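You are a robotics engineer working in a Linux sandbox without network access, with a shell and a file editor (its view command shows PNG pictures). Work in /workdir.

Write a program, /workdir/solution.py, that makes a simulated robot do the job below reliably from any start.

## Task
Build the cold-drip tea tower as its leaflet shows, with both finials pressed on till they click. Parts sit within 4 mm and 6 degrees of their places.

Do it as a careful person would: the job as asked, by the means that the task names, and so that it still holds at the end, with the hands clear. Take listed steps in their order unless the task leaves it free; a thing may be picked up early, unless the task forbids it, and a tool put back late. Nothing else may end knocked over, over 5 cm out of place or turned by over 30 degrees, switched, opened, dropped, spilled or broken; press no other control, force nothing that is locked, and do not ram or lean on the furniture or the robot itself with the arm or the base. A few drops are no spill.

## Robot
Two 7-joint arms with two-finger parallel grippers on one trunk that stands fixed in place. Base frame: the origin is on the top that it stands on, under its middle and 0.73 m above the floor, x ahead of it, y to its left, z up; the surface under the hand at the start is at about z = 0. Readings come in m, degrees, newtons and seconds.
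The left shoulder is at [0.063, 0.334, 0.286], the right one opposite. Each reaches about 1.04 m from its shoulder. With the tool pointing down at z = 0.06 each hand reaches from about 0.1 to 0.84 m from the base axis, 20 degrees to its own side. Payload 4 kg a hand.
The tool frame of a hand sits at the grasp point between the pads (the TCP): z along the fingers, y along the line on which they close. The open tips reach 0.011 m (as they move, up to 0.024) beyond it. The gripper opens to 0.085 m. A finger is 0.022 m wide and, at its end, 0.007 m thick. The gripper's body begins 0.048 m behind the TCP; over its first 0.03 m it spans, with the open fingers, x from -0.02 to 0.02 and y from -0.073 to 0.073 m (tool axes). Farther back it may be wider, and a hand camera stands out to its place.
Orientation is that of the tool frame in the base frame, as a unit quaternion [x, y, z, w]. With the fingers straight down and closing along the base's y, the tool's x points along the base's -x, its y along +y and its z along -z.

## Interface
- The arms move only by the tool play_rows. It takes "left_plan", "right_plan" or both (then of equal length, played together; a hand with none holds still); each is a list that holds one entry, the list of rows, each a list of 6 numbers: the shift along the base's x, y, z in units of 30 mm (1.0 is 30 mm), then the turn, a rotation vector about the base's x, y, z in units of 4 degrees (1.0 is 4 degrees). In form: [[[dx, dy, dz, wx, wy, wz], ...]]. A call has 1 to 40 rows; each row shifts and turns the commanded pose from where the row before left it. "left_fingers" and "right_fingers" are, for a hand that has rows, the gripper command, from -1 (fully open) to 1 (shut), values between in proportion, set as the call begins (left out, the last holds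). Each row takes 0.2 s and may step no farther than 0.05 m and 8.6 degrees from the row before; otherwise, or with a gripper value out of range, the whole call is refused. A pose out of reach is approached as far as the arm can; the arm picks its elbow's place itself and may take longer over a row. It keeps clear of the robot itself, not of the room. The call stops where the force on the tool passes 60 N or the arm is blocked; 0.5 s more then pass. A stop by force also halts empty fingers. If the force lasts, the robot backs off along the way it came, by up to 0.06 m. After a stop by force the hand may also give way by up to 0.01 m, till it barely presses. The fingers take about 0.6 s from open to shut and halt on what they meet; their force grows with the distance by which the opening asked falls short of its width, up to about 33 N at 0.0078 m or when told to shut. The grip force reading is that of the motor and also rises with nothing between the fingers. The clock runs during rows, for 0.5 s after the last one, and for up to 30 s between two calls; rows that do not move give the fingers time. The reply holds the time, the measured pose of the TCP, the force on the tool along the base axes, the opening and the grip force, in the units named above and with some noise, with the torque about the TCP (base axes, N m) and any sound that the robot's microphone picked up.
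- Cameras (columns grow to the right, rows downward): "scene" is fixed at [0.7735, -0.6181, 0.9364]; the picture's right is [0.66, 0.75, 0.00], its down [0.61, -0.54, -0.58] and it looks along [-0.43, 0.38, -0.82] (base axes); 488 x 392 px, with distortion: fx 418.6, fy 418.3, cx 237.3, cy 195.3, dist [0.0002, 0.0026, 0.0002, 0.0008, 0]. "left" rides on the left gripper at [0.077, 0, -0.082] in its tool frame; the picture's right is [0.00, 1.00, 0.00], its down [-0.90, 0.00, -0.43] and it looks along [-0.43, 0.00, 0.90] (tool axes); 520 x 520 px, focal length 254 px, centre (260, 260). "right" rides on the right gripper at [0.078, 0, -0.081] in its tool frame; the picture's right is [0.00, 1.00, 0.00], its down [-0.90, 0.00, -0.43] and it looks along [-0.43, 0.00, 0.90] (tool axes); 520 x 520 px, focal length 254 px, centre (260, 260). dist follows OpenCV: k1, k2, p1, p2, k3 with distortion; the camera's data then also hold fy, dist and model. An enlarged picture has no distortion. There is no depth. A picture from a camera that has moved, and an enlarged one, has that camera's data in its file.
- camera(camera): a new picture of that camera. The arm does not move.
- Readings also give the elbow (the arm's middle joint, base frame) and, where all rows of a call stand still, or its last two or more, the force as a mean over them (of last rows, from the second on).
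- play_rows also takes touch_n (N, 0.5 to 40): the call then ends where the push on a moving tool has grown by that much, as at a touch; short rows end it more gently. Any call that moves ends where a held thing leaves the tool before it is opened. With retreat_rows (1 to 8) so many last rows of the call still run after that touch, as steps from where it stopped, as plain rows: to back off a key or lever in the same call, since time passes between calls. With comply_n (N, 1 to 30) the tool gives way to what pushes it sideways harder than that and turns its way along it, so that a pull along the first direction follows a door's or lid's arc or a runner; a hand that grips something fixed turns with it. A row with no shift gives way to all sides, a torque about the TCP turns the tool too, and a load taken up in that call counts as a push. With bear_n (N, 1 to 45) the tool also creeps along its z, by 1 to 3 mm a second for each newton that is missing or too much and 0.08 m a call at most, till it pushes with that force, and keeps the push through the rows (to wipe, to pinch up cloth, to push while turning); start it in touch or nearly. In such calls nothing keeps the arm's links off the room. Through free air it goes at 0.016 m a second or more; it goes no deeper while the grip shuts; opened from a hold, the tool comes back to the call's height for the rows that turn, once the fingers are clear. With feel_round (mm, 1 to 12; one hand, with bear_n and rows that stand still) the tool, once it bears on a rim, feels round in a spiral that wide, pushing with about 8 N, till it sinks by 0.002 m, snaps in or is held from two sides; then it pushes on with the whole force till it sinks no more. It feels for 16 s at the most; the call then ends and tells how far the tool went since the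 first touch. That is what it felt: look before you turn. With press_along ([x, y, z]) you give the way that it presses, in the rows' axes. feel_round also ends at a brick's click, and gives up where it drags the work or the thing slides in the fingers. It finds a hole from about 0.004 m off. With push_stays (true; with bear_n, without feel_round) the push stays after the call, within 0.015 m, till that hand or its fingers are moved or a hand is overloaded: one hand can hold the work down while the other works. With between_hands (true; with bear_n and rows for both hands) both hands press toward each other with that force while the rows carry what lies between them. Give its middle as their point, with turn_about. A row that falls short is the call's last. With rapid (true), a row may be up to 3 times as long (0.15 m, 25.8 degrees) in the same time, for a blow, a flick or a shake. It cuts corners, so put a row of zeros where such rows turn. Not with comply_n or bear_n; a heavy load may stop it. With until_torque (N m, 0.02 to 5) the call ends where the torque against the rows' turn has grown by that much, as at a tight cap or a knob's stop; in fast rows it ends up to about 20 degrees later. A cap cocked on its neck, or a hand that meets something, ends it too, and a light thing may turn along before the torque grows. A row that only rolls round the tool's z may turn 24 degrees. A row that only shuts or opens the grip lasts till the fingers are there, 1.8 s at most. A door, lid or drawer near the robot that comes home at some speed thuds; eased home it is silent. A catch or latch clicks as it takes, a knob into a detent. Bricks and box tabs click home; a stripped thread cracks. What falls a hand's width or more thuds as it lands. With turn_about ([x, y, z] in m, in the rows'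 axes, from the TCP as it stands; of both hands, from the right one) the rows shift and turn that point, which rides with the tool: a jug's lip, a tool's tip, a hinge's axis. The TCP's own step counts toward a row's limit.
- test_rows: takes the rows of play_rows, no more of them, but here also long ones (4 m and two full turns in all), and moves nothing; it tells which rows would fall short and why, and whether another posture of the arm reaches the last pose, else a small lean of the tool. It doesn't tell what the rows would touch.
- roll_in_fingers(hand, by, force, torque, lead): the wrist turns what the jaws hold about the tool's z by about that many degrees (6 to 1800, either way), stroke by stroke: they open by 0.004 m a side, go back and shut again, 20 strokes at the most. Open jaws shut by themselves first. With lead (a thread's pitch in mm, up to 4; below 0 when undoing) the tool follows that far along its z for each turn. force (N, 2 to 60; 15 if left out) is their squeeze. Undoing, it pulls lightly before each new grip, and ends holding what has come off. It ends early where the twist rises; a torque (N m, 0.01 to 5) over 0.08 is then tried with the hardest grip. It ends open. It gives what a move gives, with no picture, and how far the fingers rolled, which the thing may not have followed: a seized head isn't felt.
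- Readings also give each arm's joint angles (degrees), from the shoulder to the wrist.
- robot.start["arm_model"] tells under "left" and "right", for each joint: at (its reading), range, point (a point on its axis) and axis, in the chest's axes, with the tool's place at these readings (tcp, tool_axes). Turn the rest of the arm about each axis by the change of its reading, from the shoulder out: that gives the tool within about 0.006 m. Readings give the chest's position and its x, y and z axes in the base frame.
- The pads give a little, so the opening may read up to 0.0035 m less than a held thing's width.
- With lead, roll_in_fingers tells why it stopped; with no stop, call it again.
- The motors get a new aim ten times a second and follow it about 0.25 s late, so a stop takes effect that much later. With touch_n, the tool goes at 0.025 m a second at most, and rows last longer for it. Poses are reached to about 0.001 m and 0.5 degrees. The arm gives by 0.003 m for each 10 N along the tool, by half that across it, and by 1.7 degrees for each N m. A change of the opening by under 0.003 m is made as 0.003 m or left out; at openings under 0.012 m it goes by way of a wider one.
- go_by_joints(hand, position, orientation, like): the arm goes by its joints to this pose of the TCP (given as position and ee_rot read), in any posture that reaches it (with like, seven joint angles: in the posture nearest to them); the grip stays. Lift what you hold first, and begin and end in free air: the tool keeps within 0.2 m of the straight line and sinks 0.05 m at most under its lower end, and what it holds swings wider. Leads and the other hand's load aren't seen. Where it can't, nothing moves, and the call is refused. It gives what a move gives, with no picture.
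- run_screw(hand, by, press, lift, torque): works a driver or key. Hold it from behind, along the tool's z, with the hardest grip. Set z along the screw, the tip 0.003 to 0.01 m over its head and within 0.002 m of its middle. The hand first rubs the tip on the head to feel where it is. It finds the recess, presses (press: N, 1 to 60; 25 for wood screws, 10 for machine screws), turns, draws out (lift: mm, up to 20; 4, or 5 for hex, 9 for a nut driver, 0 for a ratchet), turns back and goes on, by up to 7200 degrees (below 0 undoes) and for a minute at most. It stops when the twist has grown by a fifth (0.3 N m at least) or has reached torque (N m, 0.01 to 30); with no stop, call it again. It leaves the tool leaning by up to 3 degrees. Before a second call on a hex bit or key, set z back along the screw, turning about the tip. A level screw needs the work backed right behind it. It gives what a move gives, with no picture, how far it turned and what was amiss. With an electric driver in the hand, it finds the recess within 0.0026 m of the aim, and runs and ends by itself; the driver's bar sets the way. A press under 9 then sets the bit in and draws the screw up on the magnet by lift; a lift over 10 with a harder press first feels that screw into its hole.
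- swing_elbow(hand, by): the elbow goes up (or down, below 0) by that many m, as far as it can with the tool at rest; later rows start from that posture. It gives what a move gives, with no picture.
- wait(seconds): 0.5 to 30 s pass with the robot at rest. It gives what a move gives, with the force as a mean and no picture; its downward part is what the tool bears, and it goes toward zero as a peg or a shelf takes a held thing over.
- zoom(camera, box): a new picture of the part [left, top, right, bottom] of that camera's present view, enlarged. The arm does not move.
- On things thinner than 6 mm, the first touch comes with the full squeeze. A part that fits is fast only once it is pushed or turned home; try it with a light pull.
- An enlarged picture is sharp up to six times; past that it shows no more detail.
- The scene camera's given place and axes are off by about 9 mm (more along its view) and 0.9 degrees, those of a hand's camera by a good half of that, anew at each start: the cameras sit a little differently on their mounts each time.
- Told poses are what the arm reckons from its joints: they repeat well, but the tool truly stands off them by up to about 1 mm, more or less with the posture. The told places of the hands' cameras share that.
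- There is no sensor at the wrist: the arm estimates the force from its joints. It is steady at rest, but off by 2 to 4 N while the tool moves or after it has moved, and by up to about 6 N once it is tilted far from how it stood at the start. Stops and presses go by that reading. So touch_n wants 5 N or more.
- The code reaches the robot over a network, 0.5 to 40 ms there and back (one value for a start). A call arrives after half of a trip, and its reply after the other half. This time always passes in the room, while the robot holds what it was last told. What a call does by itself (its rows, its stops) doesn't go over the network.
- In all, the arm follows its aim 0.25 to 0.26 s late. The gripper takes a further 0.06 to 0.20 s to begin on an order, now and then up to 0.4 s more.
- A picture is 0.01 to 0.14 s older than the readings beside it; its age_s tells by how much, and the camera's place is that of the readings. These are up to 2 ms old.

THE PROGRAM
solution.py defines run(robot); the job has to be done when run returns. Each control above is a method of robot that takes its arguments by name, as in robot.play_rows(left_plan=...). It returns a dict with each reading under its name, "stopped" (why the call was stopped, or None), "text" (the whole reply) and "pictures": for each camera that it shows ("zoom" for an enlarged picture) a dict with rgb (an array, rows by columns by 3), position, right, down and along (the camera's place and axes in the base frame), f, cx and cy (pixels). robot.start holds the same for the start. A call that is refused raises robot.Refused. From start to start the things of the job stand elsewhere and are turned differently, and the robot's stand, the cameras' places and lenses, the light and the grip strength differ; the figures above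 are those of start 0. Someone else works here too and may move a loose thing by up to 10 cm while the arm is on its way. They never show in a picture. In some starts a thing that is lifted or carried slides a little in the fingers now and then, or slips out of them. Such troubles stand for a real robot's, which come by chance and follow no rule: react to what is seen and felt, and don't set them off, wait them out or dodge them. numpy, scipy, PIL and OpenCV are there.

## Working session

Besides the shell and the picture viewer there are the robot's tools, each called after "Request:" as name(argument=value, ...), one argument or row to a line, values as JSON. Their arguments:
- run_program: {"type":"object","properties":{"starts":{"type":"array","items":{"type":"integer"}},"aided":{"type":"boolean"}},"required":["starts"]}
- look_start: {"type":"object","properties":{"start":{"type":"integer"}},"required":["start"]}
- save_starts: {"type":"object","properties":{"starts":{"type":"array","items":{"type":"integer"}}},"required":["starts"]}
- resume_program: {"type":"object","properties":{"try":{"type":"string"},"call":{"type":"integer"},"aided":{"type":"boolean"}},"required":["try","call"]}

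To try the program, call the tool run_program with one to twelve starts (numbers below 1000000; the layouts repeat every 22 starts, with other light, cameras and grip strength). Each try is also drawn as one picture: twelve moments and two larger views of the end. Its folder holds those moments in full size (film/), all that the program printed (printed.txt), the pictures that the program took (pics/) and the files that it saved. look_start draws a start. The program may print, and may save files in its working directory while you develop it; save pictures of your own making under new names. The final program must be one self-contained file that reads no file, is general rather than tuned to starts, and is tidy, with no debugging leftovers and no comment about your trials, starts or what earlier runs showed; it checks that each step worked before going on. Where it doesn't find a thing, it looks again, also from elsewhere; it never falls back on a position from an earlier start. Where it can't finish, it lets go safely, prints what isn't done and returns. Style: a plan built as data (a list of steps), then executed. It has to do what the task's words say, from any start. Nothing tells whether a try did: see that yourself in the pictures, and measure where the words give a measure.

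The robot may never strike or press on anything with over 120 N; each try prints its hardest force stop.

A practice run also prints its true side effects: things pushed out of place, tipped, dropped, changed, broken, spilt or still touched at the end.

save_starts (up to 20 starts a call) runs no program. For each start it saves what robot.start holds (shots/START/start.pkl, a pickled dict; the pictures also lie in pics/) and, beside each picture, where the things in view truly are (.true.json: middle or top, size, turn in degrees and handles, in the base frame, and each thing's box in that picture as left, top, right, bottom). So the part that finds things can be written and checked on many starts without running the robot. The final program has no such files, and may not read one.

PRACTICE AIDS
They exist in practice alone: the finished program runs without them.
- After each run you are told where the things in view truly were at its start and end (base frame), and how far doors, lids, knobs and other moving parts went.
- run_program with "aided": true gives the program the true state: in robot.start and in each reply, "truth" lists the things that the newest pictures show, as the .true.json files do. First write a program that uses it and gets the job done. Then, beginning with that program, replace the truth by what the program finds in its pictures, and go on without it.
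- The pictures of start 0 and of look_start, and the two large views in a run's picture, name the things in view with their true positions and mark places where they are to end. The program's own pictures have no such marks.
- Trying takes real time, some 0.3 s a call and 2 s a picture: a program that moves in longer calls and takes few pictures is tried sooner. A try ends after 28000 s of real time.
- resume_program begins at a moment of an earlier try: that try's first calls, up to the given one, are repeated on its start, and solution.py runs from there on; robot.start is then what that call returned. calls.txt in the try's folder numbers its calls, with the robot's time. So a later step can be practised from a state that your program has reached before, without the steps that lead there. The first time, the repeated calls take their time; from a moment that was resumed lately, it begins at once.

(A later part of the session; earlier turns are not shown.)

```bash
cd /workdir/dev; cat src/70_job*; cat rec.py tail.py mk.sh lg.py ed.py
```

```text
# ---------------------------------------------------------------- doing the job

TOUCH = 8                     # newtons that count as a touch
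PLAIN = 0.3                   # the least quality of a fit that counts as seeing a thing
ATTEMPTS = 6
# Where each hand looks to take in the table: along and across its front edge.
LOOKOUTS = {"left": ((560, -130), (300, -130), (60, -200), (90, -480)),
            "right": ((130, -480), (320, -480), (330, -200), (620, -250), (560, -500))}
# From where a hand looks at one spot: turn, tilt and distance.
ROUND_VIEWS = ((-100, 0, 250), (-40, -25, 270), (0, 0, 370), (40, 25, 270), (100, 0, 250))


class Builder:
    """The skills that the plan's steps call for."""

    def __init__(self, robot):
        self.rig = Rig(robot)
        self.bench = Bench(self.rig.arms)
        self.clicked = 0          # the snaps that are accounted for

    # -------- moving

    def check_hold(self, arm):
        if arm.held and arm.opening < arm.held.kind.width - 6:
            thing, arm.held = arm.held, None
            raise Missing(thing)

    def arrive(self, arm, goal, reply):
        """Check that a move has ended at its goal, with the part still in the fingers."""
        if reply["stopped"]:
            self.rig.call("wait", seconds=1)
        self.check_hold(arm)
        if np.linalg.norm(arm.pose[:3] - goal[:3]) > 5:
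            raise Setback(f"the {arm.name} hand was held up: {reply['stopped'] or 'out of reach'}")

    def go(self, arm, goal, opening=None, clear_of=0):
        """Travel to a pose, clear of all that is known and of a height over the table."""
        blocks = self.bench.obstacles(arm, parked=False) + [carpet(clear_of)]
        self.raise_elbow(arm, blocks)
        poses = route(arm, goal, max(arm.opening, opening or 0), blocks)
        self.arrive(arm, goal, self.rig.play(arm, poses, opening))
        self.raise_elbow(arm, blocks)

    def raise_elbow(self, arm, blocks):
        """Put an elbow that has drifted aside up again, if the hand has room to stray meanwhile."""
        if abs(arm.joints[2]) > 30:
            poses, elbows = arm.unfolding()
            stray = np.linalg.norm(poses[:, :3] - poses[0, :3], axis=1).max()
            if arm.clearance(poses, arm.opening, blocks, elbows, True).min() > min(20 + stray, 55):
                goal = arm.pose
                self.arrive(arm, goal, self.rig.unfold(arm, goal))

    def slide(self, arm, goal, **options):
        self.arrive(arm, goal, self.rig.line(arm, goal, **options))

    def park(self, arm, clear_of=0):
        pose = self.bench.park_pose(arm)
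        if np.linalg.norm(arm.pose[:3] - pose[:3]) > 10:
            self.go(arm, pose, clear_of=clear_of)

    def use(self, arm, clear_of=0):
        """Leave the table to one arm."""
        self.park(self.bench.other(arm), clear_of)

    def overlook(self, arm, pose, heights, opening=None):
        """Go to the first of these heights over a pose at which the hand has room."""
        poses = np.array([raised(pose, height) for height in heights])
        costs = awkwardness(arm, poses, opening or arm.opening, 0, self.bench.obstacles(arm))
        self.go(arm, poses[np.argmax(costs < 5) if costs.min() < 5 else -1], opening)

    # -------- finding

    def visit(self, arm, looks, clear_of):
        """Go to these looks (point, turn, tilt, distance), as far as the arm can, and take a picture at each."""
        self.use(arm, clear_of)
        for look in looks:
            with contextlib.suppress(NoPath):
                self.go(arm, vantage(self.bench, arm, *look, clear_of), None if arm.held else FULL_OPENING, clear_of)
                yield self.rig.picture(arm)

    def scan_table(self, turn, clear_of):
        return [view for arm in self.rig.arms for view in self.visit(
            arm, [(placed(self.bench.edge, [*spot, 0]), turn, 0, 450) for spot in LOOKOUTS[arm.name]], clear_of)]

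    def get_ready(self):
        """Raise the arms, find the table, the leaflet and the base, gauge the cameras and find the parts."""
        bench, rig = self.bench, self.rig
        for arm in rig.arms:
            if arm.pose[2] < 340:
                self.slide(arm, raised(arm.pose, 340 - arm.pose[2]))
        for arm in rig.arms:
            rig.unfold(arm, bench.park_pose(arm))
        left, right = rig.arms
        self.go(left, left.from_polar([400, -20, 420, 0, 0]))
        views = [rig.picture(left), rig.picture(right)]
        bench.edge = Survey(views, bench.fixtures()).table_edge()
        for turn in (0, 50, -50):
            views += self.scan_table(turn, 280)
            survey = Survey(views, bench.fixtures())
            bench.edge = survey.table_edge()
            found = [survey.candidates(kind, kind.stances[0], bench.on_table(GRID), 1) for kind in (LEAFLET, BASE)]
            if all(best and best[0][0] > 0.25 for best in found):
                bench.leaflet, bench.base = (best[0][1] for best in found)
                break
        else:
            raise Setback("the base and the leaflet were not found")
        for arm in reversed(rig.arms):
            views += self.gauge_camera(arm, [view for view in views if view.arm is arm])
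        self.take_stock(views, slice(1))
        bench.holders += [Thing(REST, frame_at(shelf.foot * [1, 1, 0], shelf.heading))
                          for shelf in bench.loose if shelf.kind is SHELF]

    def gauge_camera(self, arm, views):
        """Look at the base from all round to learn how the camera sits; the wide views taken for it."""
        base, wide, close = self.bench.base, [], []
        for view in self.visit(arm, [(base.foot, *wish) for wish in ROUND_VIEWS], LOOSE_HEIGHT):
            wide.append(view)
            close.append(self.rig.picture(arm, placed(base.frame, circle(130, 22))))
        calibrate(arm, views + close, base, self.bench.fixtures())
        return wide

    def wanted(self):
        """The kinds of the parts that are still needed and have no known place."""
        kinds = [step.kind for step in PLAN if step.action == "seat"] + [RACK]
        for thing in self.bench.things() + [arm.held for arm in self.rig.arms if arm.held]:
            if thing.kind in kinds:
                kinds.remove(thing.kind)
        return kinds

    def take_stock(self, views, stances):
        """Add the wanted parts that these views show."""
        bench = self.bench
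        blocks = bench.fixtures() + [block for thing in bench.tower() for block in thing.blocks()]
        survey = Survey(views, blocks)
        allowed = bench.on_table(GRID) & np.all([block.distance(GRID + UP * 10) > 4 for block in blocks], axis=0)
        for thing in survey.find(self.wanted(), allowed, bench.things(), stances):
            (bench.holders if thing.kind is RACK else bench.loose).append(thing)

    def search(self, arm, near=None):
        """Look for the wanted parts: round the place where one was last seen, then all over the table."""
        views = []
        if near is not None:
            views += self.visit(arm, [(near * [1, 1, 0], turn, 0, 360) for turn in (-70, 0, 70)], LOOSE_HEIGHT)
            self.take_stock(views, slice(None))
        for turn in (50, -50):
            if set(self.wanted()) - {RACK}:
                views += self.scan_table(turn, LOOSE_HEIGHT)
                self.take_stock(views, slice(None))

    def sight(self, arm, thing, reach):
        """Look at a loose part and put its place right; how far that was off."""
        before, around = thing.copy(), thing.middle + np.vstack([np.eye(3), -np.eye(3)]) * (reach + 6)
        view = self.rig.picture(arm, np.vstack([thing.points + offset - thing.middle for offset in around]))
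        blocks = self.bench.fixtures() + solid_blocks(other for other in self.bench.things() if other is not thing)
        if fit_loose([view], thing, reach, blocks) < PLAIN:
            thing.frame = before.frame
            raise Missing(thing)
        return np.linalg.norm(thing.points - before.points, axis=1).max()

    # -------- picking

    def pick(self, arm, thing, grasp):
        """Take a part by this grasp and lift it clear; False if the look from above calls for a new choice."""
        rig, rise, opening = self.rig, lift_height(thing), ready_opening(thing.kind)
        hold = np.linalg.inv(thing.frame) @ tool_frame(grasp)
        self.use(arm)
        self.overlook(arm, grasp, np.linspace(max(rise, 160 - grasp[2]), rise, 4), opening)
        if self.sight(arm, thing, 9) > 5:
            return False
        self.go(arm, raised(pose_of(thing.frame @ hold), rise))
        if self.sight(arm, thing, 4) > 5:
            return False
        grasp = pose_of(thing.frame @ hold)
        self.slide(arm, raised(grasp, rise))
        self.slide(arm, grasp, stride=5, touch_n=TOUCH)
        self.sight(arm, thing, 3)
        self.slide(arm, pose_of(thing.frame @ hold))
        rig.fingers(arm, 0)
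        if abs(arm.opening - thing.kind.width) > 4.5:
            rig.fingers(arm, opening)
            raise Missing(thing)
        self.bench.loose.remove(thing)
        arm.take(thing)
        view = rig.picture(arm, thing.points)
        turn = 4 if thing.kind.slab or not thing.upright else 0
        fit([view], [thing], sliding(2, turn), solid_blocks(self.bench.things()))
        arm.take(thing)
        self.slide(arm, raised(arm.pose, rise), stride=10)
        return True

    def feel_in_hand(self, arm, view):
        """Follow a part that has slid or turned in the fingers."""
        thing, (x, y, z) = arm.held, arm.frame[:3, :3].T
        freedoms = np.vstack([np.hstack([[4 * x, y, 5 * z], np.zeros((3, 3))]), [0, 0, 0, *5 * y]])
        before = thing.frame.copy()
        fit([view], [thing], freedoms, [])
        thing.frame = before

    def let_go(self, arm):
        """Open the fingers and rise clear of the part."""
        thing, arm.held = arm.held, None
        self.rig.fingers(arm, ready_opening(thing.kind))
        self.slide(arm, raised(arm.pose, lift_height(thing) - 10), stride=15)
        return thing

    def put_down(self, arm, pose):
        """Put the held part on the table."""
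        self.go(arm, raised(pose, lift_height(arm.held)))
        self.rig.line(arm, raised(pose, -2), stride=3, touch_n=TOUCH)
        self.bench.loose.append(arm.held)
        self.let_go(arm)

    def shift(self, things, seat):
        """Move one of these parts, none of which can be brought to the seat as it lies, to a better spot."""
        bench = self.bench
        for thing in things:
            for _, arm, grasp in holds(bench, thing, any_way=True)[:6]:
                start = thing.frame
                for pose in itertools.islice(free_spots(bench, arm, thing, grasp), 20):
                    thing.frame = tool_frame(pose) @ np.linalg.inv(tool_frame(grasp)) @ start
                    way = best_way(bench, [thing], seat)
                    thing.frame = start
                    if way and way[0] < 7:
                        if self.pick(arm, thing, grasp):
                            self.put_down(arm, pose)
                        return
        raise Setback(f"the {things[0].kind.name} cannot be reached")

    def fetch(self, step):
        """Get the part of a step into a hand that can seat it."""
        for _ in range(5):
            things, seat = [thing for thing in self.bench.loose if thing.kind is step.kind], self.bench.seat(step)
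            if not things:
                raise Setback(f"no {step.kind.name} was found")
            way = best_way(self.bench, things, seat)
            if way is None:
                self.shift(things, seat)
            elif self.pick(way[2], way[1], way[3]):
                return way[2]
        raise Setback(f"the {step.kind.name} was not picked up")

    # -------- seating

    def sight_tower(self, arm, reach):
        tower = self.bench.tower()
        view = self.rig.picture(arm, np.vstack([thing.points + [d, d, 0] for thing in tower for d in (-12, 12)]))
        if fit([view], tower, sliding(reach, reach / 3), self.bench.fixtures()) < PLAIN:
            raise Missing(self.bench.base)
        return view

    def line_up(self, arm, step):
        """Hold the part just over its seat, as both are seen; the pose in which it will sit."""
        bench, thing = self.bench, arm.held
        poses, costs = placement_costs(bench, arm, thing, arm.grip, bench.seat(step))
        if not np.isfinite(costs.min()):
            raise Setback(f"the {thing.kind.name} cannot be seated as it is held")
        choice, low = costs.argmin(), thing.kind.plunge + 25
        high = max(max(part.points[:, 2].max() for part in bench.tower()) + 25 - step.z, low + 25)
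        aside = level(poses[choice, 3] + 90) * 50 * bool(thing.kind.slab)
        self.overlook(arm, shifted(poses[choice], aside), np.linspace(high, low + 10, 4))
        views = [self.sight_tower(arm, 8)]
        self.go(arm, raised(placements(thing.kind, arm.grip, bench.seat(step))[choice], low))
        views.append(self.sight_tower(arm, 2))
        supports = list(bench.supports(step).values())
        close = self.rig.picture(arm, np.vstack([thing.points, thing.points - UP * (low + 10)]))
        for support in supports:
            others = solid_blocks(part for part in bench.tower() if part is not support)
            fit(views + [close], [support], sliding(1.5, 0.5 * bool(support.kind.slab)), others)
        self.feel_in_hand(arm, close)
        return placements(thing.kind, arm.grip, bench.seat(step))[choice]

    def seat(self, step):
        """Bring a part to its seat, lower it by feel, let go and look at it."""
        arm = next((arm for arm in self.rig.arms if arm.held), None) or self.fetch(step)
        goal = self.line_up(arm, step)
        self.slide(arm, raised(goal, step.kind.plunge + 8))
        self.rig.line(arm, raised(goal, -5), stride=3, touch_n=TOUCH)
        self.check_hold(arm)
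        if arm.pose[2] > goal[2] + 2.5:
            self.rig.play(arm, [arm.pose] * 3, bear_n=TOUCH, feel_round=4, press_along=[0, 0, -1])
            self.check_hold(arm)
        if arm.pose[2] > goal[2] + 2.5:
            self.slide(arm, raised(arm.pose, goal[2] + step.kind.plunge + 25 - arm.pose[2]), stride=10)
            raise Setback(f"the {step.kind.name} did not go down onto its seat")
        thing = self.bench.built[step] = arm.held
        thing.frame = self.bench.seat(step)
        self.let_go(arm)
        self.inspect(arm, step)

    def inspect(self, arm, step):
        thing = self.bench.built[step]
        others = solid_blocks(part for part in self.bench.tower() if part is not thing)
        view = self.rig.picture(arm, np.vstack([thing.points + [d, d, 0] for d in (-8, 8)]))
        fit([view], [thing], sliding(3, bool(thing.kind.slab)), others)

    def press(self, step):
        """Press a finial home with the tips of the shut fingers, till it clicks."""
        bench = self.bench
        finial = next(thing for done, thing in bench.built.items() if done.kind is FINIAL and done.x == step.x)
        top = finial.foot + UP * FINIAL.height
        poses = np.array([pose_with([0, 0, finger_tip(0)], top, heading, 0) for heading in range(0, 360, 15)])
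        costs = np.array([awkwardness(arm, poses, 0, 30, bench.obstacles(arm, finial))
                          + 2 * (np.linalg.norm(arm.pose[:3] - top) > 150) for arm in self.rig.arms])
        which, choice = np.unravel_index(costs.argmin(), costs.shape)
        arm, pose = self.rig.arms[which], poses[choice]
        self.use(arm)
        self.go(arm, raised(pose, 30), 0)
        self.sight_tower(arm, 3)
        pose = pose_with([0, 0, finger_tip(0)], finial.foot + UP * FINIAL.height, pose[3], 0)
        self.slide(arm, raised(pose, 6))
        for force in (18, 26, 34):
            if self.rig.snaps > self.clicked:
                break
            self.rig.line(arm, raised(pose, -force), stride=1.2, touch_n=force)
            self.slide(arm, raised(pose, 6))
        self.slide(arm, raised(pose, 30))
        if self.rig.snaps == self.clicked:
            raise Setback("the finial did not click")
        self.clicked = self.rig.snaps
        finial.frame[2, 3] = step.z

    # -------- the whole

    def recover(self, setback):
        """Get the hands into free air and the knowledge of the table right again."""
        arm = max(self.rig.arms, key=lambda a: np.linalg.norm(a.pose[:3] - self.bench.park_pose(a)[:3]))
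        if arm.pose[2] < LOOSE_HEIGHT + 30:
            self.rig.line(arm, raised(arm.pose, 60), stride=5, touch_n=15)
        near = None
        if isinstance(setback, Missing) and setback.thing is not self.bench.base:
            near = setback.thing.middle
            if setback.thing in self.bench.loose:
                self.bench.loose.remove(setback.thing)
        if not arm.held:
            self.search(arm, near)

    def carry_out(self, step):
        for attempt in range(ATTEMPTS):
            try:
                return getattr(self, step.action)(step)
            except Setback as setback:
                print(f"{step}: {setback}")
                if attempt == ATTEMPTS - 1:
                    raise
                self.recover(setback)


def run(robot):
    builder, to_do = Builder(robot), list(PLAN)
    try:
        builder.get_ready()
        while to_do:
            builder.carry_out(to_do[0])
            to_do.pop(0)
        print("The tower is built.")
    except Setback as setback:
        print(f"Stopped: {setback}. Not done: " + "; ".join(map(str, to_do)))
    for arm in builder.rig.arms:
        builder.park(arm)

import pickle as _pk, time as _tm
class _Rec:
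    def __init__(s,robot): s._r=robot; s.start=robot.start; s.Refused=robot.Refused; s.log=[]; s.n=0; s.t0=_tm.time()
    def __getattr__(s,name):
        def f(**kw):
            try: r=getattr(s._r,name)(**kw)
            except s.Refused as e:
                s.log.append((name,kw,str(e))); raise
            q=dict(r); q['pictures']={k:{**p,'rgb':cv2.imencode('.png',np.ascontiguousarray(p['rgb']))[1]} for k,p in r.get('pictures',{}).items()}
            s.log.append((name,kw,q)); return r
        return f
    def save(s): _pk.dump((s.start,s.log),open('log.pkl','wb'))

# ---- dev only
_run=run; _LOG=[]
def _wrap_fit():
    global fit
    f0=fit
    def fit(views,things,freedoms,blocks):
        b=[t.frame.copy() for t in things]; q=f0(views,things,freedoms,blocks)
        fr=sys._getframe(1); who=fr.f_code.co_name
        if who=='fit_loose': who=fr.f_back.f_code.co_name
        if who=='<listcomp>': who=fr.f_back.f_back.f_code.co_name
        if who!='find': _R.log.append(('fit',dict(who=who,q=q,kinds=[t.kind.name for t in things],before=b,after=[t.frame.copy() for t in things],freedoms=np.array(freedoms,float),views=[v.n for v in views],blocks=[(x.frame,x.half,x.round) for x in blocks]),None))
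        return q
import sys,traceback
def run(robot):
    global _R
    _R=_Rec(robot); _wrap_fit()
    p0=Rig.picture
    def picture(s,arm,around=None):
        v=p0(s,arm,around); v.n=len(_R.log)-1
        _R.log.append(('view',dict(n=v.n,mount=arm.mount.copy(),held=arm.held and (arm.held.kind.name,arm.held.frame.copy())),None)); return v
    Rig.picture=picture
    def mark(name):
        m=getattr(Builder,name)
        def w(s,*a,**k):
            b=s.bench
            _R.log.append(('mark',dict(name=name,arg=str(a[0]) if a and isinstance(a[0],(Step,Exception)) else '',things=[(t.kind.name,t.frame.copy()) for t in b.things()],edge=b.edge,leaflet=b.leaflet and b.leaflet.frame,mounts={x.name:x.mount.copy() for x in b.arms}),None))
            try: return m(s,*a,**k)
            except Setback as e:
                if name in('seat','press','get_ready','recover'): _R.log.append(('setback',dict(text=str(e),where=[f'{f.name}' for f in traceback.extract_tb(e.__traceback__) if f.name!='w']),None))
                raise
        setattr(Builder,name,w)
    for n in ('get_ready','seat','press','recover','pick','line_up','let_go','shift','search'):
        if hasattr(Builder,n): mark(n)
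    try: _run(_R)
    finally:
        _R.save(); print('t',[r['time'] for _,_,r in _R.log if isinstance(r,dict) and 'time' in r][-1],'real',round(_tm.time()-_R.t0))
#!/bin/bash
cd /workdir; cat dev/src/[1-7]*.py > solution.py; [ "$1" = final ] || cat dev/rec.py dev/tail.py >> solution.py; python -c "import ast;ast.parse(open('solution.py').read())"; wc -l solution.py
from ov import *
KINDS={k.name:k for k in [BASE,FLASK,WALNUT,SHELF,BREW,BASKET,BRASS,FINIAL,WATER,LID,NEEDLE,RACK,REST,LEAFLET]}
def read(run):
    return pickle.load(open(glob.glob(f'/workdir/runs/{run}/log.pkl')[0],'rb'))
class Log:
    def __init__(s,run):
        s.run=run; s.st,s.log=read(run); s.arms={h:Arm(h,s.st) for h in ('left','right')}
    def state(s,i):
        """arms as after entry i"""
        for n,kw,r in s.log[i::-1]:
            if isinstance(r,dict) and 'left_position' in r:
                for a in s.arms.values(): a.held=None; a.read(r)
                return r
    def bench(s,i):
        s.state(i); b=Bench(list(s.arms.values()))
        for n,kw,r in s.log[i::-1]:
            if n=='mark':
                b.edge=kw['edge']; b.leaflet=None if kw['leaflet'] is None else Thing(LEAFLET,kw['leaflet'])
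                th=[Thing(KINDS[k],f) for k,f in kw['things']]; b.base=th[0] if th else None; b.loose=th[1:]
                for h,m in kw['mounts'].items(): s.arms[h].mount=m
                break
        return b
    def view(s,n):
        name,kw,r=s.log[n]; s.state(n); a=s.arms[kw['camera']]; info=s.log[n+1][1]; a.mount=info['mount']
        v=View(decode(r['pictures']['zoom' if name=='zoom' else kw['camera']]),a); v.n=n; v.truth=r.get('truth',[]); v.zoom=name=='zoom'
        v.held=info['held'] and Thing(KINDS[info['held'][0]],info['held'][1]); v.load=v.held.blocks() if v.held else []
        return v
    def show(s,a=0,b=None):
        for i,(n,kw,r) in list(enumerate(s.log))[a:b]:
            if n=='view': continue
            if n=='mark': print(i,'##',kw['name'],kw['arg'])
            elif n=='setback': print(i,'!!',kw)
            elif n=='fit':
                d=np.linalg.inv(kw['before'][0])@kw['after'][0]
                print(i,'   fit',kw['who'],kw['kinds'][0],len(kw['kinds']),'q %.2f'%kw['q'],(kw['after'][0]-kw['before'][0])[:3,3].round(1),vec(d)[3:].round(1))
            elif isinstance(r,str): print(i,n,'REFUSED',r[:200])
            elif n in('camera','zoom'): print(i,n,kw['camera'],kw.get('box',''))
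            else:
                h=kw.get('hand') or ('left' if 'left_plan' in kw else 'right'); s.state(i); A=s.arms[h]
                opt={k:v for k,v in kw.items() if not k.endswith('plan') and k not in('position','orientation','like','hand')}
                ex=[l for l in r['text'].split('\n') if any(w in l for w in('reach','heard','felt','sank','went','meet'))]
                print(i,n[:4],h[0],len(kw.get(h+'_plan',[[]])[0]),{k[-7:]:np.round(v,2).tolist() for k,v in opt.items()} or '','t%.0f'%r['time'],A.pose.round(1),'o%.1f'%A.opening,'f',A.force.round(0),'q3 %.0f'%A.joints[2],(r['stopped'] or '')[:50],[e[:260] for e in ex] or '')
if __name__=='__main__':
    L=Log(sys.argv[1]); L.show(*[int(x) for x in sys.argv[2:]])
def sub(p,a,b):
    p='/workdir/dev/src/'+p; s=open(p).read(); assert s.count(a)==1,(p,a,s.count(a)); open(p,'w').write(s.replace(a,b))
def cut(p,a,b,new):
    p='/workdir/dev/src/'+p; s=open(p).read(); assert s.count(a)==1,(p,a,s.count(a)); i=s.index(a); j=s.index(b,i) if b else len(s); open(p,'w').write(s[:i]+new+s[j:])
```

```bash
cd /workdir/dev; cat ov.py dims.py tr.py; ls /workdir/runs | tail -20; ls /workdir/runs/018_start22; cat /workdir/runs/018_start22/printed.txt
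```

```text
import sys,glob,pickle,json,time; sys.path.insert(0,'/workdir/dev')
from layouts import *
def corners(b):
    if b.round: P=np.vstack([circle(b.half[0],z,count=32) for z in (-b.half[2],b.half[2])])
    else: P=np.array(list(itertools.product(*[(-h,h) for h in b.half])))
    return placed(b.frame,P)
def draw_blocks(v,im,blocks,col=(0,255,0),k=1):
    for b in blocks:
        P=corners(b); P=P[within(v.frame,P)[:,2]>3]
        if len(P)<3: continue
        uv=np.clip((v.project(P)+0.5)*k-0.5,-3000,3000)
        cv2.polylines(im,[cv2.convexHull((uv*16).astype(np.int32))],True,col,1,cv2.LINE_AA,4)
def old_view(name,st,mount):
    d=pickle.load(open(name+'.pkl','rb')); h='left' if 'left_position' in d['tool'] else 'right'
    a=Arm(h,st); a.read(d['tool']); a.mount=mount; d['rgb']=cv2.imread(name+'.png')[:,:,::-1]; v=View(d,a); v.truth=d['truth']; return v
def sheet(ims,c,fn='/workdir/dev/a.png'):
    ims=list(ims)
    while len(ims)%c: ims.append(ims[0]*0)
    cv2.imwrite(fn,np.vstack([np.hstack(ims[i:i+c]) for i in range(0,len(ims),c)]))
ALL=dict(NAMES); ALL.update({'column rack':RACK,'shelf rest':REST})
def decode(p): return {**p,'rgb':cv2.imdecode(p['rgb'],1)}
def true_things(T):
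    out=[]
    for t in T:
        if t['name'] in ALL:
            k=ALL[t['name']]; c=np.array(t['centre'])*1000.
            f=frame_at(c,t['yaw']+180,t['tilt']) if t['tilt']>30 else frame_at(c,t['yaw'])
            f[:3,3]=c-f[:3,2]*k.height/2
            if k in (RACK,REST): f[2,3]=0
            th=Thing(k,f)
            if not any(o.kind is k and np.linalg.norm(o.foot-th.foot)<8 for o in out): out.append(th)
    return out
def load(run):
    st,log=pickle.load(open(glob.glob(f'/workdir/runs/{run}/log.pkl')[0],'rb'))
    arms={h:Arm(h,st) for h in ('left','right')}; views=[]; T=list(st.get('truth',[])); phase='survey'
    for name,kw,r in log:
        if name=='calib': phase='calib'
        if not isinstance(r,dict): continue
        for a in arms.values():
            if a.name+'_position' in r: a.read(r)
        T+=r.get('truth',[])
        if name in ('camera','zoom') and kw['camera']!='scene':
            v=View(decode(r['pictures']['zoom' if name=='zoom' else kw['camera']]),arms[kw['camera']]); v.phase=phase; v.zoom=name=='zoom'; views.append(v)
    return st,arms,views,true_things(T),T
def vec(f): return np.r_[f[:3,3],Rotation.from_matrix(f[:3,:3]).as_rotvec(degrees=True)]
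def draw_thing(v,im,thing,blocks=[],col=(0,255,0),k=1,off=(0,0)):
    P,_=visible_outline(thing,v.eye,blocks+v.fingers)
    for u in (v.project(P)+0.5)*k-0.5-off:
        if abs(u).max()<5000: cv2.circle(im,tuple((u*16).astype(int).tolist()),12,col,-1,cv2.LINE_AA,4)
def crop(v,thing,S=380,blocks=[],col=(0,255,0),pad=1.25,gain=1.3,others=[]):
    P=placed(thing.frame,surface_points(thing.kind)); u=np.clip(v.project(P),0,520); c=(u.min(0)+u.max(0))/2; w=max((u.max(0)-u.min(0)).max()*pad,10); k=S/w; off=(c+0.5)*k-0.5-S/2
    im=cv2.warpAffine(v.rgb[:,:,::-1].astype("u1"),np.array([[k,0,0.5*k-0.5-off[0]],[0,k,0.5*k-0.5-off[1]]]),(S,S),flags=cv2.INTER_CUBIC)
    im=np.clip(im*float(gain),0,255).astype('u1').copy()
    if col: draw_thing(v,im,thing,blocks,col,k,off)
    for o,c2 in others: draw_thing(v,im,o,blocks,c2,k,off)
    return im
np.set_printoptions(suppress=True,precision=2,linewidth=200)
from ov import *
def group_stats(samples):
    """samples: list of (thing, Edges) -> per edge group dr,dz"""
    G={}
    for th,e in samples:
        k=th.kind; L=within(th.frame,e.points); A=e.across@th.frame[:3,:3]
        m=e.match(np.zeros(len(L)),0.7); j=m.argmax(1); o=e.offsets[np.arange(len(L)),j]; w=m.max(1); m2=e.match(np.zeros(len(L)),0.4).max(1)
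        for p,a,oo,ww,w2 in zip(L,A,o,w,m2):
            key=None
            for r,*pl in k.rings:
                x=pl[1] if len(pl)>1 else 0
                if abs(p[2]-pl[0])<1e-3 and abs(np.hypot(p[0]-x,p[1])-r)<1e-3: key=('ring',r,pl[0]); n=unit(np.array([p[0]-x,p[1],0]))
            if key is None and k.slab and (abs(abs(p[0])-k.slab[0])<1e-3 or abs(abs(p[1])-k.slab[1])<1e-3):
                ex,ey=abs(abs(p[0])-k.slab[0])<1e-3,abs(abs(p[1])-k.slab[1])<1e-3
                n=unit(np.array([np.sign(p[0])*ex,np.sign(p[1])*ey,0.])); key=('slab','corner' if ex and ey else 'end' if ex else 'side',round(p[2]) if not(ex and ey) else 0)
            if key is None:
                x=min([0]*(not k.slab)+[g[2] for g in k.pegs],key=lambda x:abs(p[0]-x)); n=unit(np.array([p[0]-x,p[1],0]))
                key=('sil',[i for i,(a_,b_) in enumerate(itertools.pairwise(k.profile)) if a_[1]<p[2]<b_[1]][:1].__repr__(),0)
            G.setdefault((k.name,)+key,[]).append((a@n,a[2],oo,ww,w2))
    for key in sorted(G,key=str):
        g=np.array(G[key]); W=g[:,3]; X=g[:,:2]
        sol=np.linalg.solve((X.T*W)@X+np.eye(2)*2,(X.T*W)@g[:,2]); res=g[:,2]-X@sol
        print(key,'n',len(g),'dr %.2f dz %.2f'%tuple(sol),'rms %.2f'%np.sqrt((W*res**2).sum()/W.sum()),'match %.2f'%g[:,4].mean())
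if __name__=='__main__':
  S=[];E=[]
  for s in range(22,33):
    st,arms,views,things,T=load(f'015_start{s}')
    tb=[t for t in things if t.kind is BASE][0]
    for h,a in arms.items():
        b=Thing(BASE,nudged(tb.frame,np.array([4,-4,0,0,0,2.])))
        vs=[v for v in views if v.arm is a and (v.phase=='survey' or v.zoom)]
        q=calibrate(a,vs,b,MAST); per=[]
        for v in vs:
            if v.zoom:
                c=Thing(BASE,b.frame.copy()); fit([v],c,sliding(2,1),[]); per.append(np.linalg.norm(c.foot-b.foot))
                S.append((c,find_edges(v,c,[],2)))
        print(s,h[0],'q %.2f'%q,vec(a.mount),'base err',vec(np.linalg.inv(tb.frame)@b.frame)[[0,1,5]],'per-view',np.round(per,1))
  group_stats(S)
from lg import *
def truth_track(L):
    last={}; out=[]; step=''
    for i,(n,kw,r) in enumerate([('start',{},L.st)]+L.log):
        if n=='mark' and kw['arg']: step=kw['arg']
        if isinstance(r,dict) and n in('start','camera','zoom'):
            for t in r.get('truth',[]):
                if t['name'] not in NAMES: continue
                c=np.array(t['centre'])*1000; seen=last.setdefault(t['name'],[])
                if len(seen)>=(2 if NAMES[t['name']] in(WALNUT,BRASS,SHELF,FINIAL) else 1) and min(np.linalg.norm(c-o) for o in seen)>4 and NAMES[t['name']].name not in step:
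                    out.append((i-1,step,t['name'],min(seen,key=lambda o:np.linalg.norm(c-o)),c))
                if not seen or min(np.linalg.norm(c-o) for o in seen)>4: seen.append(c)
    return out
if __name__=='__main__':
    for run in sys.argv[1:]:
        for o in truth_track(Log(run)): print(run,*o)
015_start23
015_start24
015_start25
015_start26
015_start27
015_start28
015_start29
015_start30
015_start31
015_start32
016_start23
016_start25
017_start23
017_start25
018_start22
018_start24
018_start25
018_start26
018_start27
018_start28
calls.txt
film
film.png
log.pkl
pics
printed.txt
solution.py
panel 6: seat the shelf: the base is not where it was
panel 6: seat the shelf: the base is not where it was
The tower is built.
t 593.5 real 665
```

```bash
cd /workdir/dev; python lg.py 018_start24 | awk '/## seat/{p=1} p' | cut -c1-330 | head -150
```

```text
94 ## seat panel 2: seat the flask
95 ## pick 
96 go_b l 0  t126 [289.4  59.4 167.4  59.9  -0.2] o85.2 f [-0.  1.  0.] q3 0  
97 play l 26  t132 [220.1 674.  429.5  64.7  -0.2] o85.2 f [1. 1. 1.] q3 40  
98 go_b l 0  t134 [220.4 674.1 429.3  64.7  -0. ] o85.2 f [-1.  2.  0.] q3 3  
99 play r 22 {'fingers': -0.79} t139 [158.  265.5 160.6 -15.2  29.9] o76.0 f [0. 2. 0.] q3 -8  
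100 zoom right [169, 70, 343, 244]
102    fit sight flask 1 q 0.57 [-0.9  1.   0. ] [0. 0. 0.]
103 play r 3  t140 [158.2 266.1 125.4 -15.1  30.2] o76.4 f [-1.  1.  1.] q3 -8  
104 zoom right [166, 105, 347, 286]
106    fit sight flask 1 q 0.55 [ 1.3 -1.   0. ] [0. 0. 0.]
107 play r 1  t141 [159.4 265.3 124.9 -15.1  30. ] o76.4 f [-2.  1.  0.] q3 -8  
108 play r 15 {'touch_n': 8} t144 [159.1 265.   54.6 -15.1  30. ] o76.0 f [-1.  2.  0.] q3 -9  
109 zoom right [135, 186, 376, 427]
111    fit sight flask 1 q 0.49 [-1.2 -0.5  0. ] [0. 0. 0.]
112 play r 1  t145 [157.6 264.4  54.5 -15.1  30. ] o76.0 f [-1.  2.  2.] q3 -9  
113 play r 1 {'fingers': 1.0} t147 [158.  264.3  54.7 -15.1  30. ] o56.8 f [0. 2. 2.] q3 -9  
114 zoom right [154, 201, 356, 403]
116    fit pick flask 1 q 0.49 [0.  0.3 0. ] [0. 0. 0.]
117 play r 8  t149 [157.9 264.4 125.7 -15.1  30. ] o56.8 f [-1.  1.  1.] q3 -8  
118 ## line_up 
119 play r 21  t154 [323.9 108.2 127.5  -0.   29.8] o56.8 f [-2.  1.  0.] q3 -4  
120 zoom right [16, 0, 433, 417]
122    fit sight_tower base 1 q 0.68 [0.1 3.1 0. ] [ 0.   0.  -0.4]
123 play r 2  t155 [323.2 110.6 101.8  -0.3  29.9] o56.8 f [-1.  0. -0.] q3 -4  
124 zoom right [0, 0, 463, 463]
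126    fit sight_tower base 1 q 0.86 [ 0.1 -1.   0. ] [ 0.  0. -0.]
127 zoom right [127, 150, 380, 403]
129    fit line_up base 1 q 0.64 [-0.3  0.2  0. ] [ 0.   0.  -0.1]
130    fit feel_in_hand flask 1 q 0.67 [1.8 0.8 1.9] [ 0.5  1.7 -0. ]
131 play r 1  t156 [323.5 110.8  85.3  -0.3  29.9] o56.8 f [-1.  1.  0.] q3 -4  
132 play r 7 {'touch_n': 8} t158 [321.8 110.1  70.8  -0.3  30. ] o56.8 f [-3. -0.  1.] q3 -4 stopped in row 7 (right hand): the force on the to 
133 ## let_go 
134 play r 1 {'fingers': -0.79} t159 [323.1 110.7  70.5  -0.3  30. ] o76.0 f [-3.  1.  1.] q3 -4  
135 play r 4  t160 [324.5 111.  130.8  -0.3  30. ] o76.0 f [-2.  1.  1.] q3 -4  
136 zoom right [163, 117, 340, 294]
138    fit inspect flask 1 q 0.56 [-1.5 -0.7  0. ] [0. 0. 0.]
139 ## seat panel 2: seat the walnut column (first)
140 ## pick 
141 play r 18  t165 [ 430.  -238.4  430.8   13.8   -0.1] o76.0 f [-1.  0.  0.] q3 2  
142 play l 25 {'fingers': 0.11} t170 [687.6 267.2 172.5 -44.8   0.1] o37.6 f [-2.  3. -0.] q3 -23  
143 zoom left [206, 207, 311, 312]
145    fit sight walnut column 1 q 0.86 [-0.8 -0.1  0. ] [0. 0. 0.]
146 play l 2  t172 [686.6 267.2 172.  -44.9   0.2] o37.6 f [-2.  2. -0.] q3 -23  
147 zoom left [210, 211, 306, 307]
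149    fit sight walnut column 1 q 0.93 [-0.5 -1.4  0. ] [0. 0. 0.]
150 play l 1  t172 [685.9 265.5 171.8 -44.9   0.2] o37.6 f [-1.  2. -0.] q3 -22  
151 play l 16 {'touch_n': 8} t176 [685.8 265.4  95.5 -44.8   0.3] o37.6 f [-2. -2.  2.] q3 -23  
152 zoom left [149, 239, 370, 460]
154    fit sight walnut column 1 q 0.92 [-0.2  0.1  0. ] [0. 0. 0.]
155 play l 1  t177 [685.8 265.3  95.4 -44.8   0.2] o37.6 f [-2. -2.  2.] q3 -23  
156 play l 1 {'fingers': 1.0} t178 [685.8 265.4  95.5 -44.8   0.2] o19.6 f [-2. -2.  2.] q3 -23  
157 zoom left [168, 247, 349, 428]
159    fit pick walnut column 1 q 0.80 [-1.6  0.3  0. ] [0. 0. 0.]
160 play l 8  t180 [685.9 265.1 171.4 -44.9   0.2] o19.6 f [1. 1. 0.] q3 -23  
161 ## line_up 
162 play l 22  t185 [262.8 111.7 209.5  -0.3   0.6] o19.6 f [-1. -0. -1.] q3 -25  
163 zoom left [131, 13, 381, 263]
165    fit sight_tower base 2 q 0.70 [ 0.4 -2.3  0. ] [0.  0.  0.4]
166 play l 3  t186 [263.7 108.5 153.7   0.3   0.3] o19.6 f [-1.  0.  0.] q3 -24  
167 zoom left [110, 0, 400, 290]
169    fit sight_tower base 2 q 0.68 [-0.4  0.2  0. ] [0. 0. 0.]
170 zoom left [159, 226, 363, 430]
172    fit line_up base 1 q 0.77 [ 0.1 -0.1  0. ] [ 0.  0. -0.]
173    fit feel_in_hand walnut column 1 q 0.84 [ 2.6 -0.3 -3.6] [-2.1 -2.1  0. ]
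174 play l 1  t187 [263.1 108.9 136.1   0.3   0.5] o19.6 f [-2.  2.  1.] q3 -23  
175 play l 11 {'touch_n': 8} t190 [263.1 109.4 118.9   0.3   0.5] o19.6 f [-1.  1.  2.] q3 -22 stopped in row 9 (left hand): the force on the too 
176 play l 3 {'bear_n': 8, 'l_round': 4, 's_along': [0, 0, -1]} t206 [263.1 109.  117.1  -1.1   0.1] o19.6 f [-2.  1.  7.] q3 -21  ['the left tool went since the first touch: [0.0002, -0.0003, -0.0018]']
177 play l 4  t208 [261.7 110.1 151.6   0.2   0.5] o19.6 f [ 0.  0. -0.] q3 -22  
178 !! {'text': 'the walnut column did not go down onto its seat', 'where': ['seat']}
179 ## recover the walnut column did not go down onto its seat
180 play l 13 {'touch_n': 15} t211 [261.9 109.8 211.3   0.2   0.3] o19.6 f [-1. -2. -1.] q3 -23  
181 ## seat panel 2: seat the walnut column (first)
182 ## line_up 
183 play l 2  t212 [263.4 108.9 210.    0.2   0.5] o19.6 f [-1. -2.  0.] q3 -23  
184 zoom left [131, 14, 380, 263]
186    fit sight_tower base 2 q 0.69 [ 0.3 -1.3  0. ] [0. 0. 1.]
187 play l 3  t213 [263.6 107.  153.6   1.    0.3] o19.6 f [-1.  0.  1.] q3 -22  
188 zoom left [110, 0, 400, 290]
190    fit sight_tower base 2 q 0.67 [-0.2  0.4  0. ] [ 0.  0. -0.]
191 zoom left [159, 226, 363, 430]
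193    fit line_up base 1 q 0.77 [ 0.2 -0.3  0. ] [0.  0.  0.1]
194    fit feel_in_hand walnut column 1 q 0.72 [ 0.2 -1.2 -3.3] [ 1.  1. -0.]
195 play l 1  t214 [263.8 106.9 136.6   1.1   0.3] o19.6 f [-1.  0. -1.] q3 -21  
196 play l 11 {'touch_n': 8} t216 [263.3 107.3 117.2   1.    0.3] o19.6 f [-2.  1.  0.] q3 -20 stopped in row 9 (left hand): the force on the too 
197 play l 3 {'bear_n': 8, 'l_round': 4, 's_along': [0, 0, -1]} t233 [263.5 107.1 115.2   0.1  -0.3] o19.6 f [-1.  0.  8.] q3 -19  ['the left tool went since the first touch: [0.0, -0.0002, -0.0017]']
198 play l 4  t235 [262.8 107.5 151.1   1.1   0.1] o19.6 f [-2.  1.  1.] q3 -21  
199 !! {'text': 'the walnut column did not go down onto its seat', 'where': ['seat']}
200 ## recover the walnut column did not go down onto its seat
201 play l 13 {'touch_n': 15} t238 [262.8 107.5 211.2   1.1   0.3] o19.6 f [-1.  1. -1.] q3 -22  
202 ## seat panel 2: seat the walnut column (first)
203 ## line_up 
204 play l 2  t239 [263.6 106.9 210.3   1.1   0.3] o19.6 f [-1.  1. -1.] q3 -22  
205 zoom left [131, 15, 380, 264]
207    fit sight_tower base 2 q 0.69 [ 0.9 -0.3 -0. ] [0.  0.  0.4]
208 play l 3  t240 [264.2 105.5 154.4   1.6   0.3] o19.6 f [-0. -0.  0.] q3 -21  
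209 zoom left [108, 0, 397, 289]
211    fit sight_tower base 2 q 0.72 [0.2 0.1 0. ] [ 0.  0. -0.]
212 zoom left [159, 226, 363, 430]
214    fit line_up base 1 q 0.81 [-0.2 -0.1  0. ] [0. 0. 0.]
215    fit feel_in_hand walnut column 1 q 0.84 [-0.4 -1.  -2.8] [ 0.4  0.5 -0. ]
216 play l 1  t241 [264.4 106.4 137.    1.7   0.3] o19.6 f [-1. -0.  0.] q3 -20  
217 play l 11 {'touch_n': 8} t244 [264.2 106.6 115.4   1.7   0.3] o19.6 f [0. 2. 2.] q3 -18 stopped in row 10 (left hand): the force on the to 
218 play l 3 {'bear_n': 8, 'l_round': 4, 's_along': [0, 0, -1]} t260 [263.6 106.7 113.8   0.    0.1] o19.6 f [-2.  0.  5.] q3 -18  ['the left tool went since the first touch: [-0.001, -0.0003, -0.0016]']
219 ## let_go 
220 play l 1 {'fingers': 0.11} t262 [263.8 106.7 113.8   0.1   0.1] o38.4 f [-1.  1. -1.] q3 -18  
221 play l 5  t264 [262.5 108.1 178.    1.    0.2] o38.4 f [-1. -0. -0.] q3 -20  
222 zoom left [208, 212, 314, 318]
224    fit inspect walnut column 1 q 0.93 [-0.1 -1.8  0. ] [0. 0. 0.]
225 ## seat panel 2: seat the walnut column (second)
226 ## pick 
227 play l 20 {'fingers': 0.11} t268 [611.5 269.2 172.4  45.    0.1] o38.4 f [-1. -2.  1.] q3 -1  
228 zoom left [205, 208, 310, 313]
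230    fit sight walnut column 1 q 0.89 [ 0.4 -2.6  0. ] [0. 0. 0.]
231 play l 2  t269 [611.5 266.6 172.3  45.    0.1] o38.4 f [-1. -1.  0.] q3 -1  
232 zoom left [210, 211, 306, 307]
234    fit sight walnut column 1 q 0.90 [0.3 0.6 0. ] [0. 0. 0.]
235 play l 1  t270 [611.5 266.7 172.4  45.    0.1] o38.4 f [-0. -1.  0.] q3 -1  
236 play l 16 {'touch_n': 8} t274 [612.  266.9  95.4  45.    0.1] o38.4 f [0. 1. 1.] q3 -2  
237 zoom left [147, 239, 367, 459]
239    fit sight walnut column 1 q 0.93 [-0.6 -0.5  0. ] [0. 0. 0.]
240 play l 1  t275 [611.2 265.8  95.6  45.    0.1] o38.4 f [0. 1. 1.] q3 -2  
241 play l 1 {'fingers': 1.0} t276 [610.9 266.1  95.8  45.    0.1] o19.6 f [0. 1. 1.] q3 -2  
242 zoom left [168, 246, 347, 425]
244    fit pick walnut column 1 q 0.69 [ 0.4 -1.3  0. ] [0. 0. 0.]
245 play l 8  t278 [611.1 265.3 172.4  45.    0.1] o19.6 f [-0.  1. -0.] q3 -1  
246 ## line_up 
247 play l 13  t281 [382.6 109.5 257.2   1.6   0.5] o19.6 f [0. 1. 2.] q3 -15  
248 zoom left [156, 163, 356, 363]
250    fit sight_tower base 3 q 0.75 [-0.2 -0.8  0. ] [0.  0.  0.5]
251 play l 4  t283 [382.6 109.2 154.8   2.2   0.3] o19.6 f [-1.  0. -1.] q3 -15  
252 zoom left [102, 174, 408, 480]
254    fit sight_tower base 3 q 0.77 [-0.7 -0.7  0. ] [ 0.   0.  -0.1]
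255 zoom left [159, 225, 361, 427]
257    fit line_up base 1 q 0.73 [0.3 0.6 0. ] [0.  0.  0.1]
258    fit feel_in_hand walnut column 1 q 0.68 [ 0.4  0.1 -1.8] [ 0.8 -0.8 -0. ]
259 play l 1  t284 [382.3 109.7 137.2   2.2   0.3] o19.6 f [-1.  0.  1.] q3 -15  
260 play l 11 {'touch_n': 8} t286 [381.5 109.2 112.    2.2   0.3] o19.6 f [-1.  3.  2.] q3 -14 stopped in row 11 (left hand): the force on the to 
261 ## let_go 
262 play l 1 {'fingers': 0.11} t288 [382.5 108.8 111.9   2.2   0.3] o38.4 f [-1.  2.  1.] q3 -14  
263 play l 5  t289 [383.4 108.6 178.6   2.2   0.3] o38.4 f [-0.  1. -0.] q3 -15  
264 zoom left [203, 213, 309, 319]
266    fit inspect walnut column 1 q 0.92 [ 0.4 -0.3  0. ] [ 0.  0. -0.]
267 ## seat panel 3: seat the shelf
268 ## pick 
269 play l 9 {'fingers': -0.74} t292 [575.8  86.6 159.7 -10.9   0. ] o74.4 f [-1. -1.  1.] q3 -15  
270 zoom left [159, 123, 356, 320]
272    fit sight shelf 1 q 0.83 [-1.2 -0.4  0. ] [0.  0.  0.2]
273 play l 3  t293 [574.7  85.9  92.6 -10.9  -0.1] o74.4 f [1. 1. 1.] q3 -14  
274 zoom left [136, 128, 379, 371]
```

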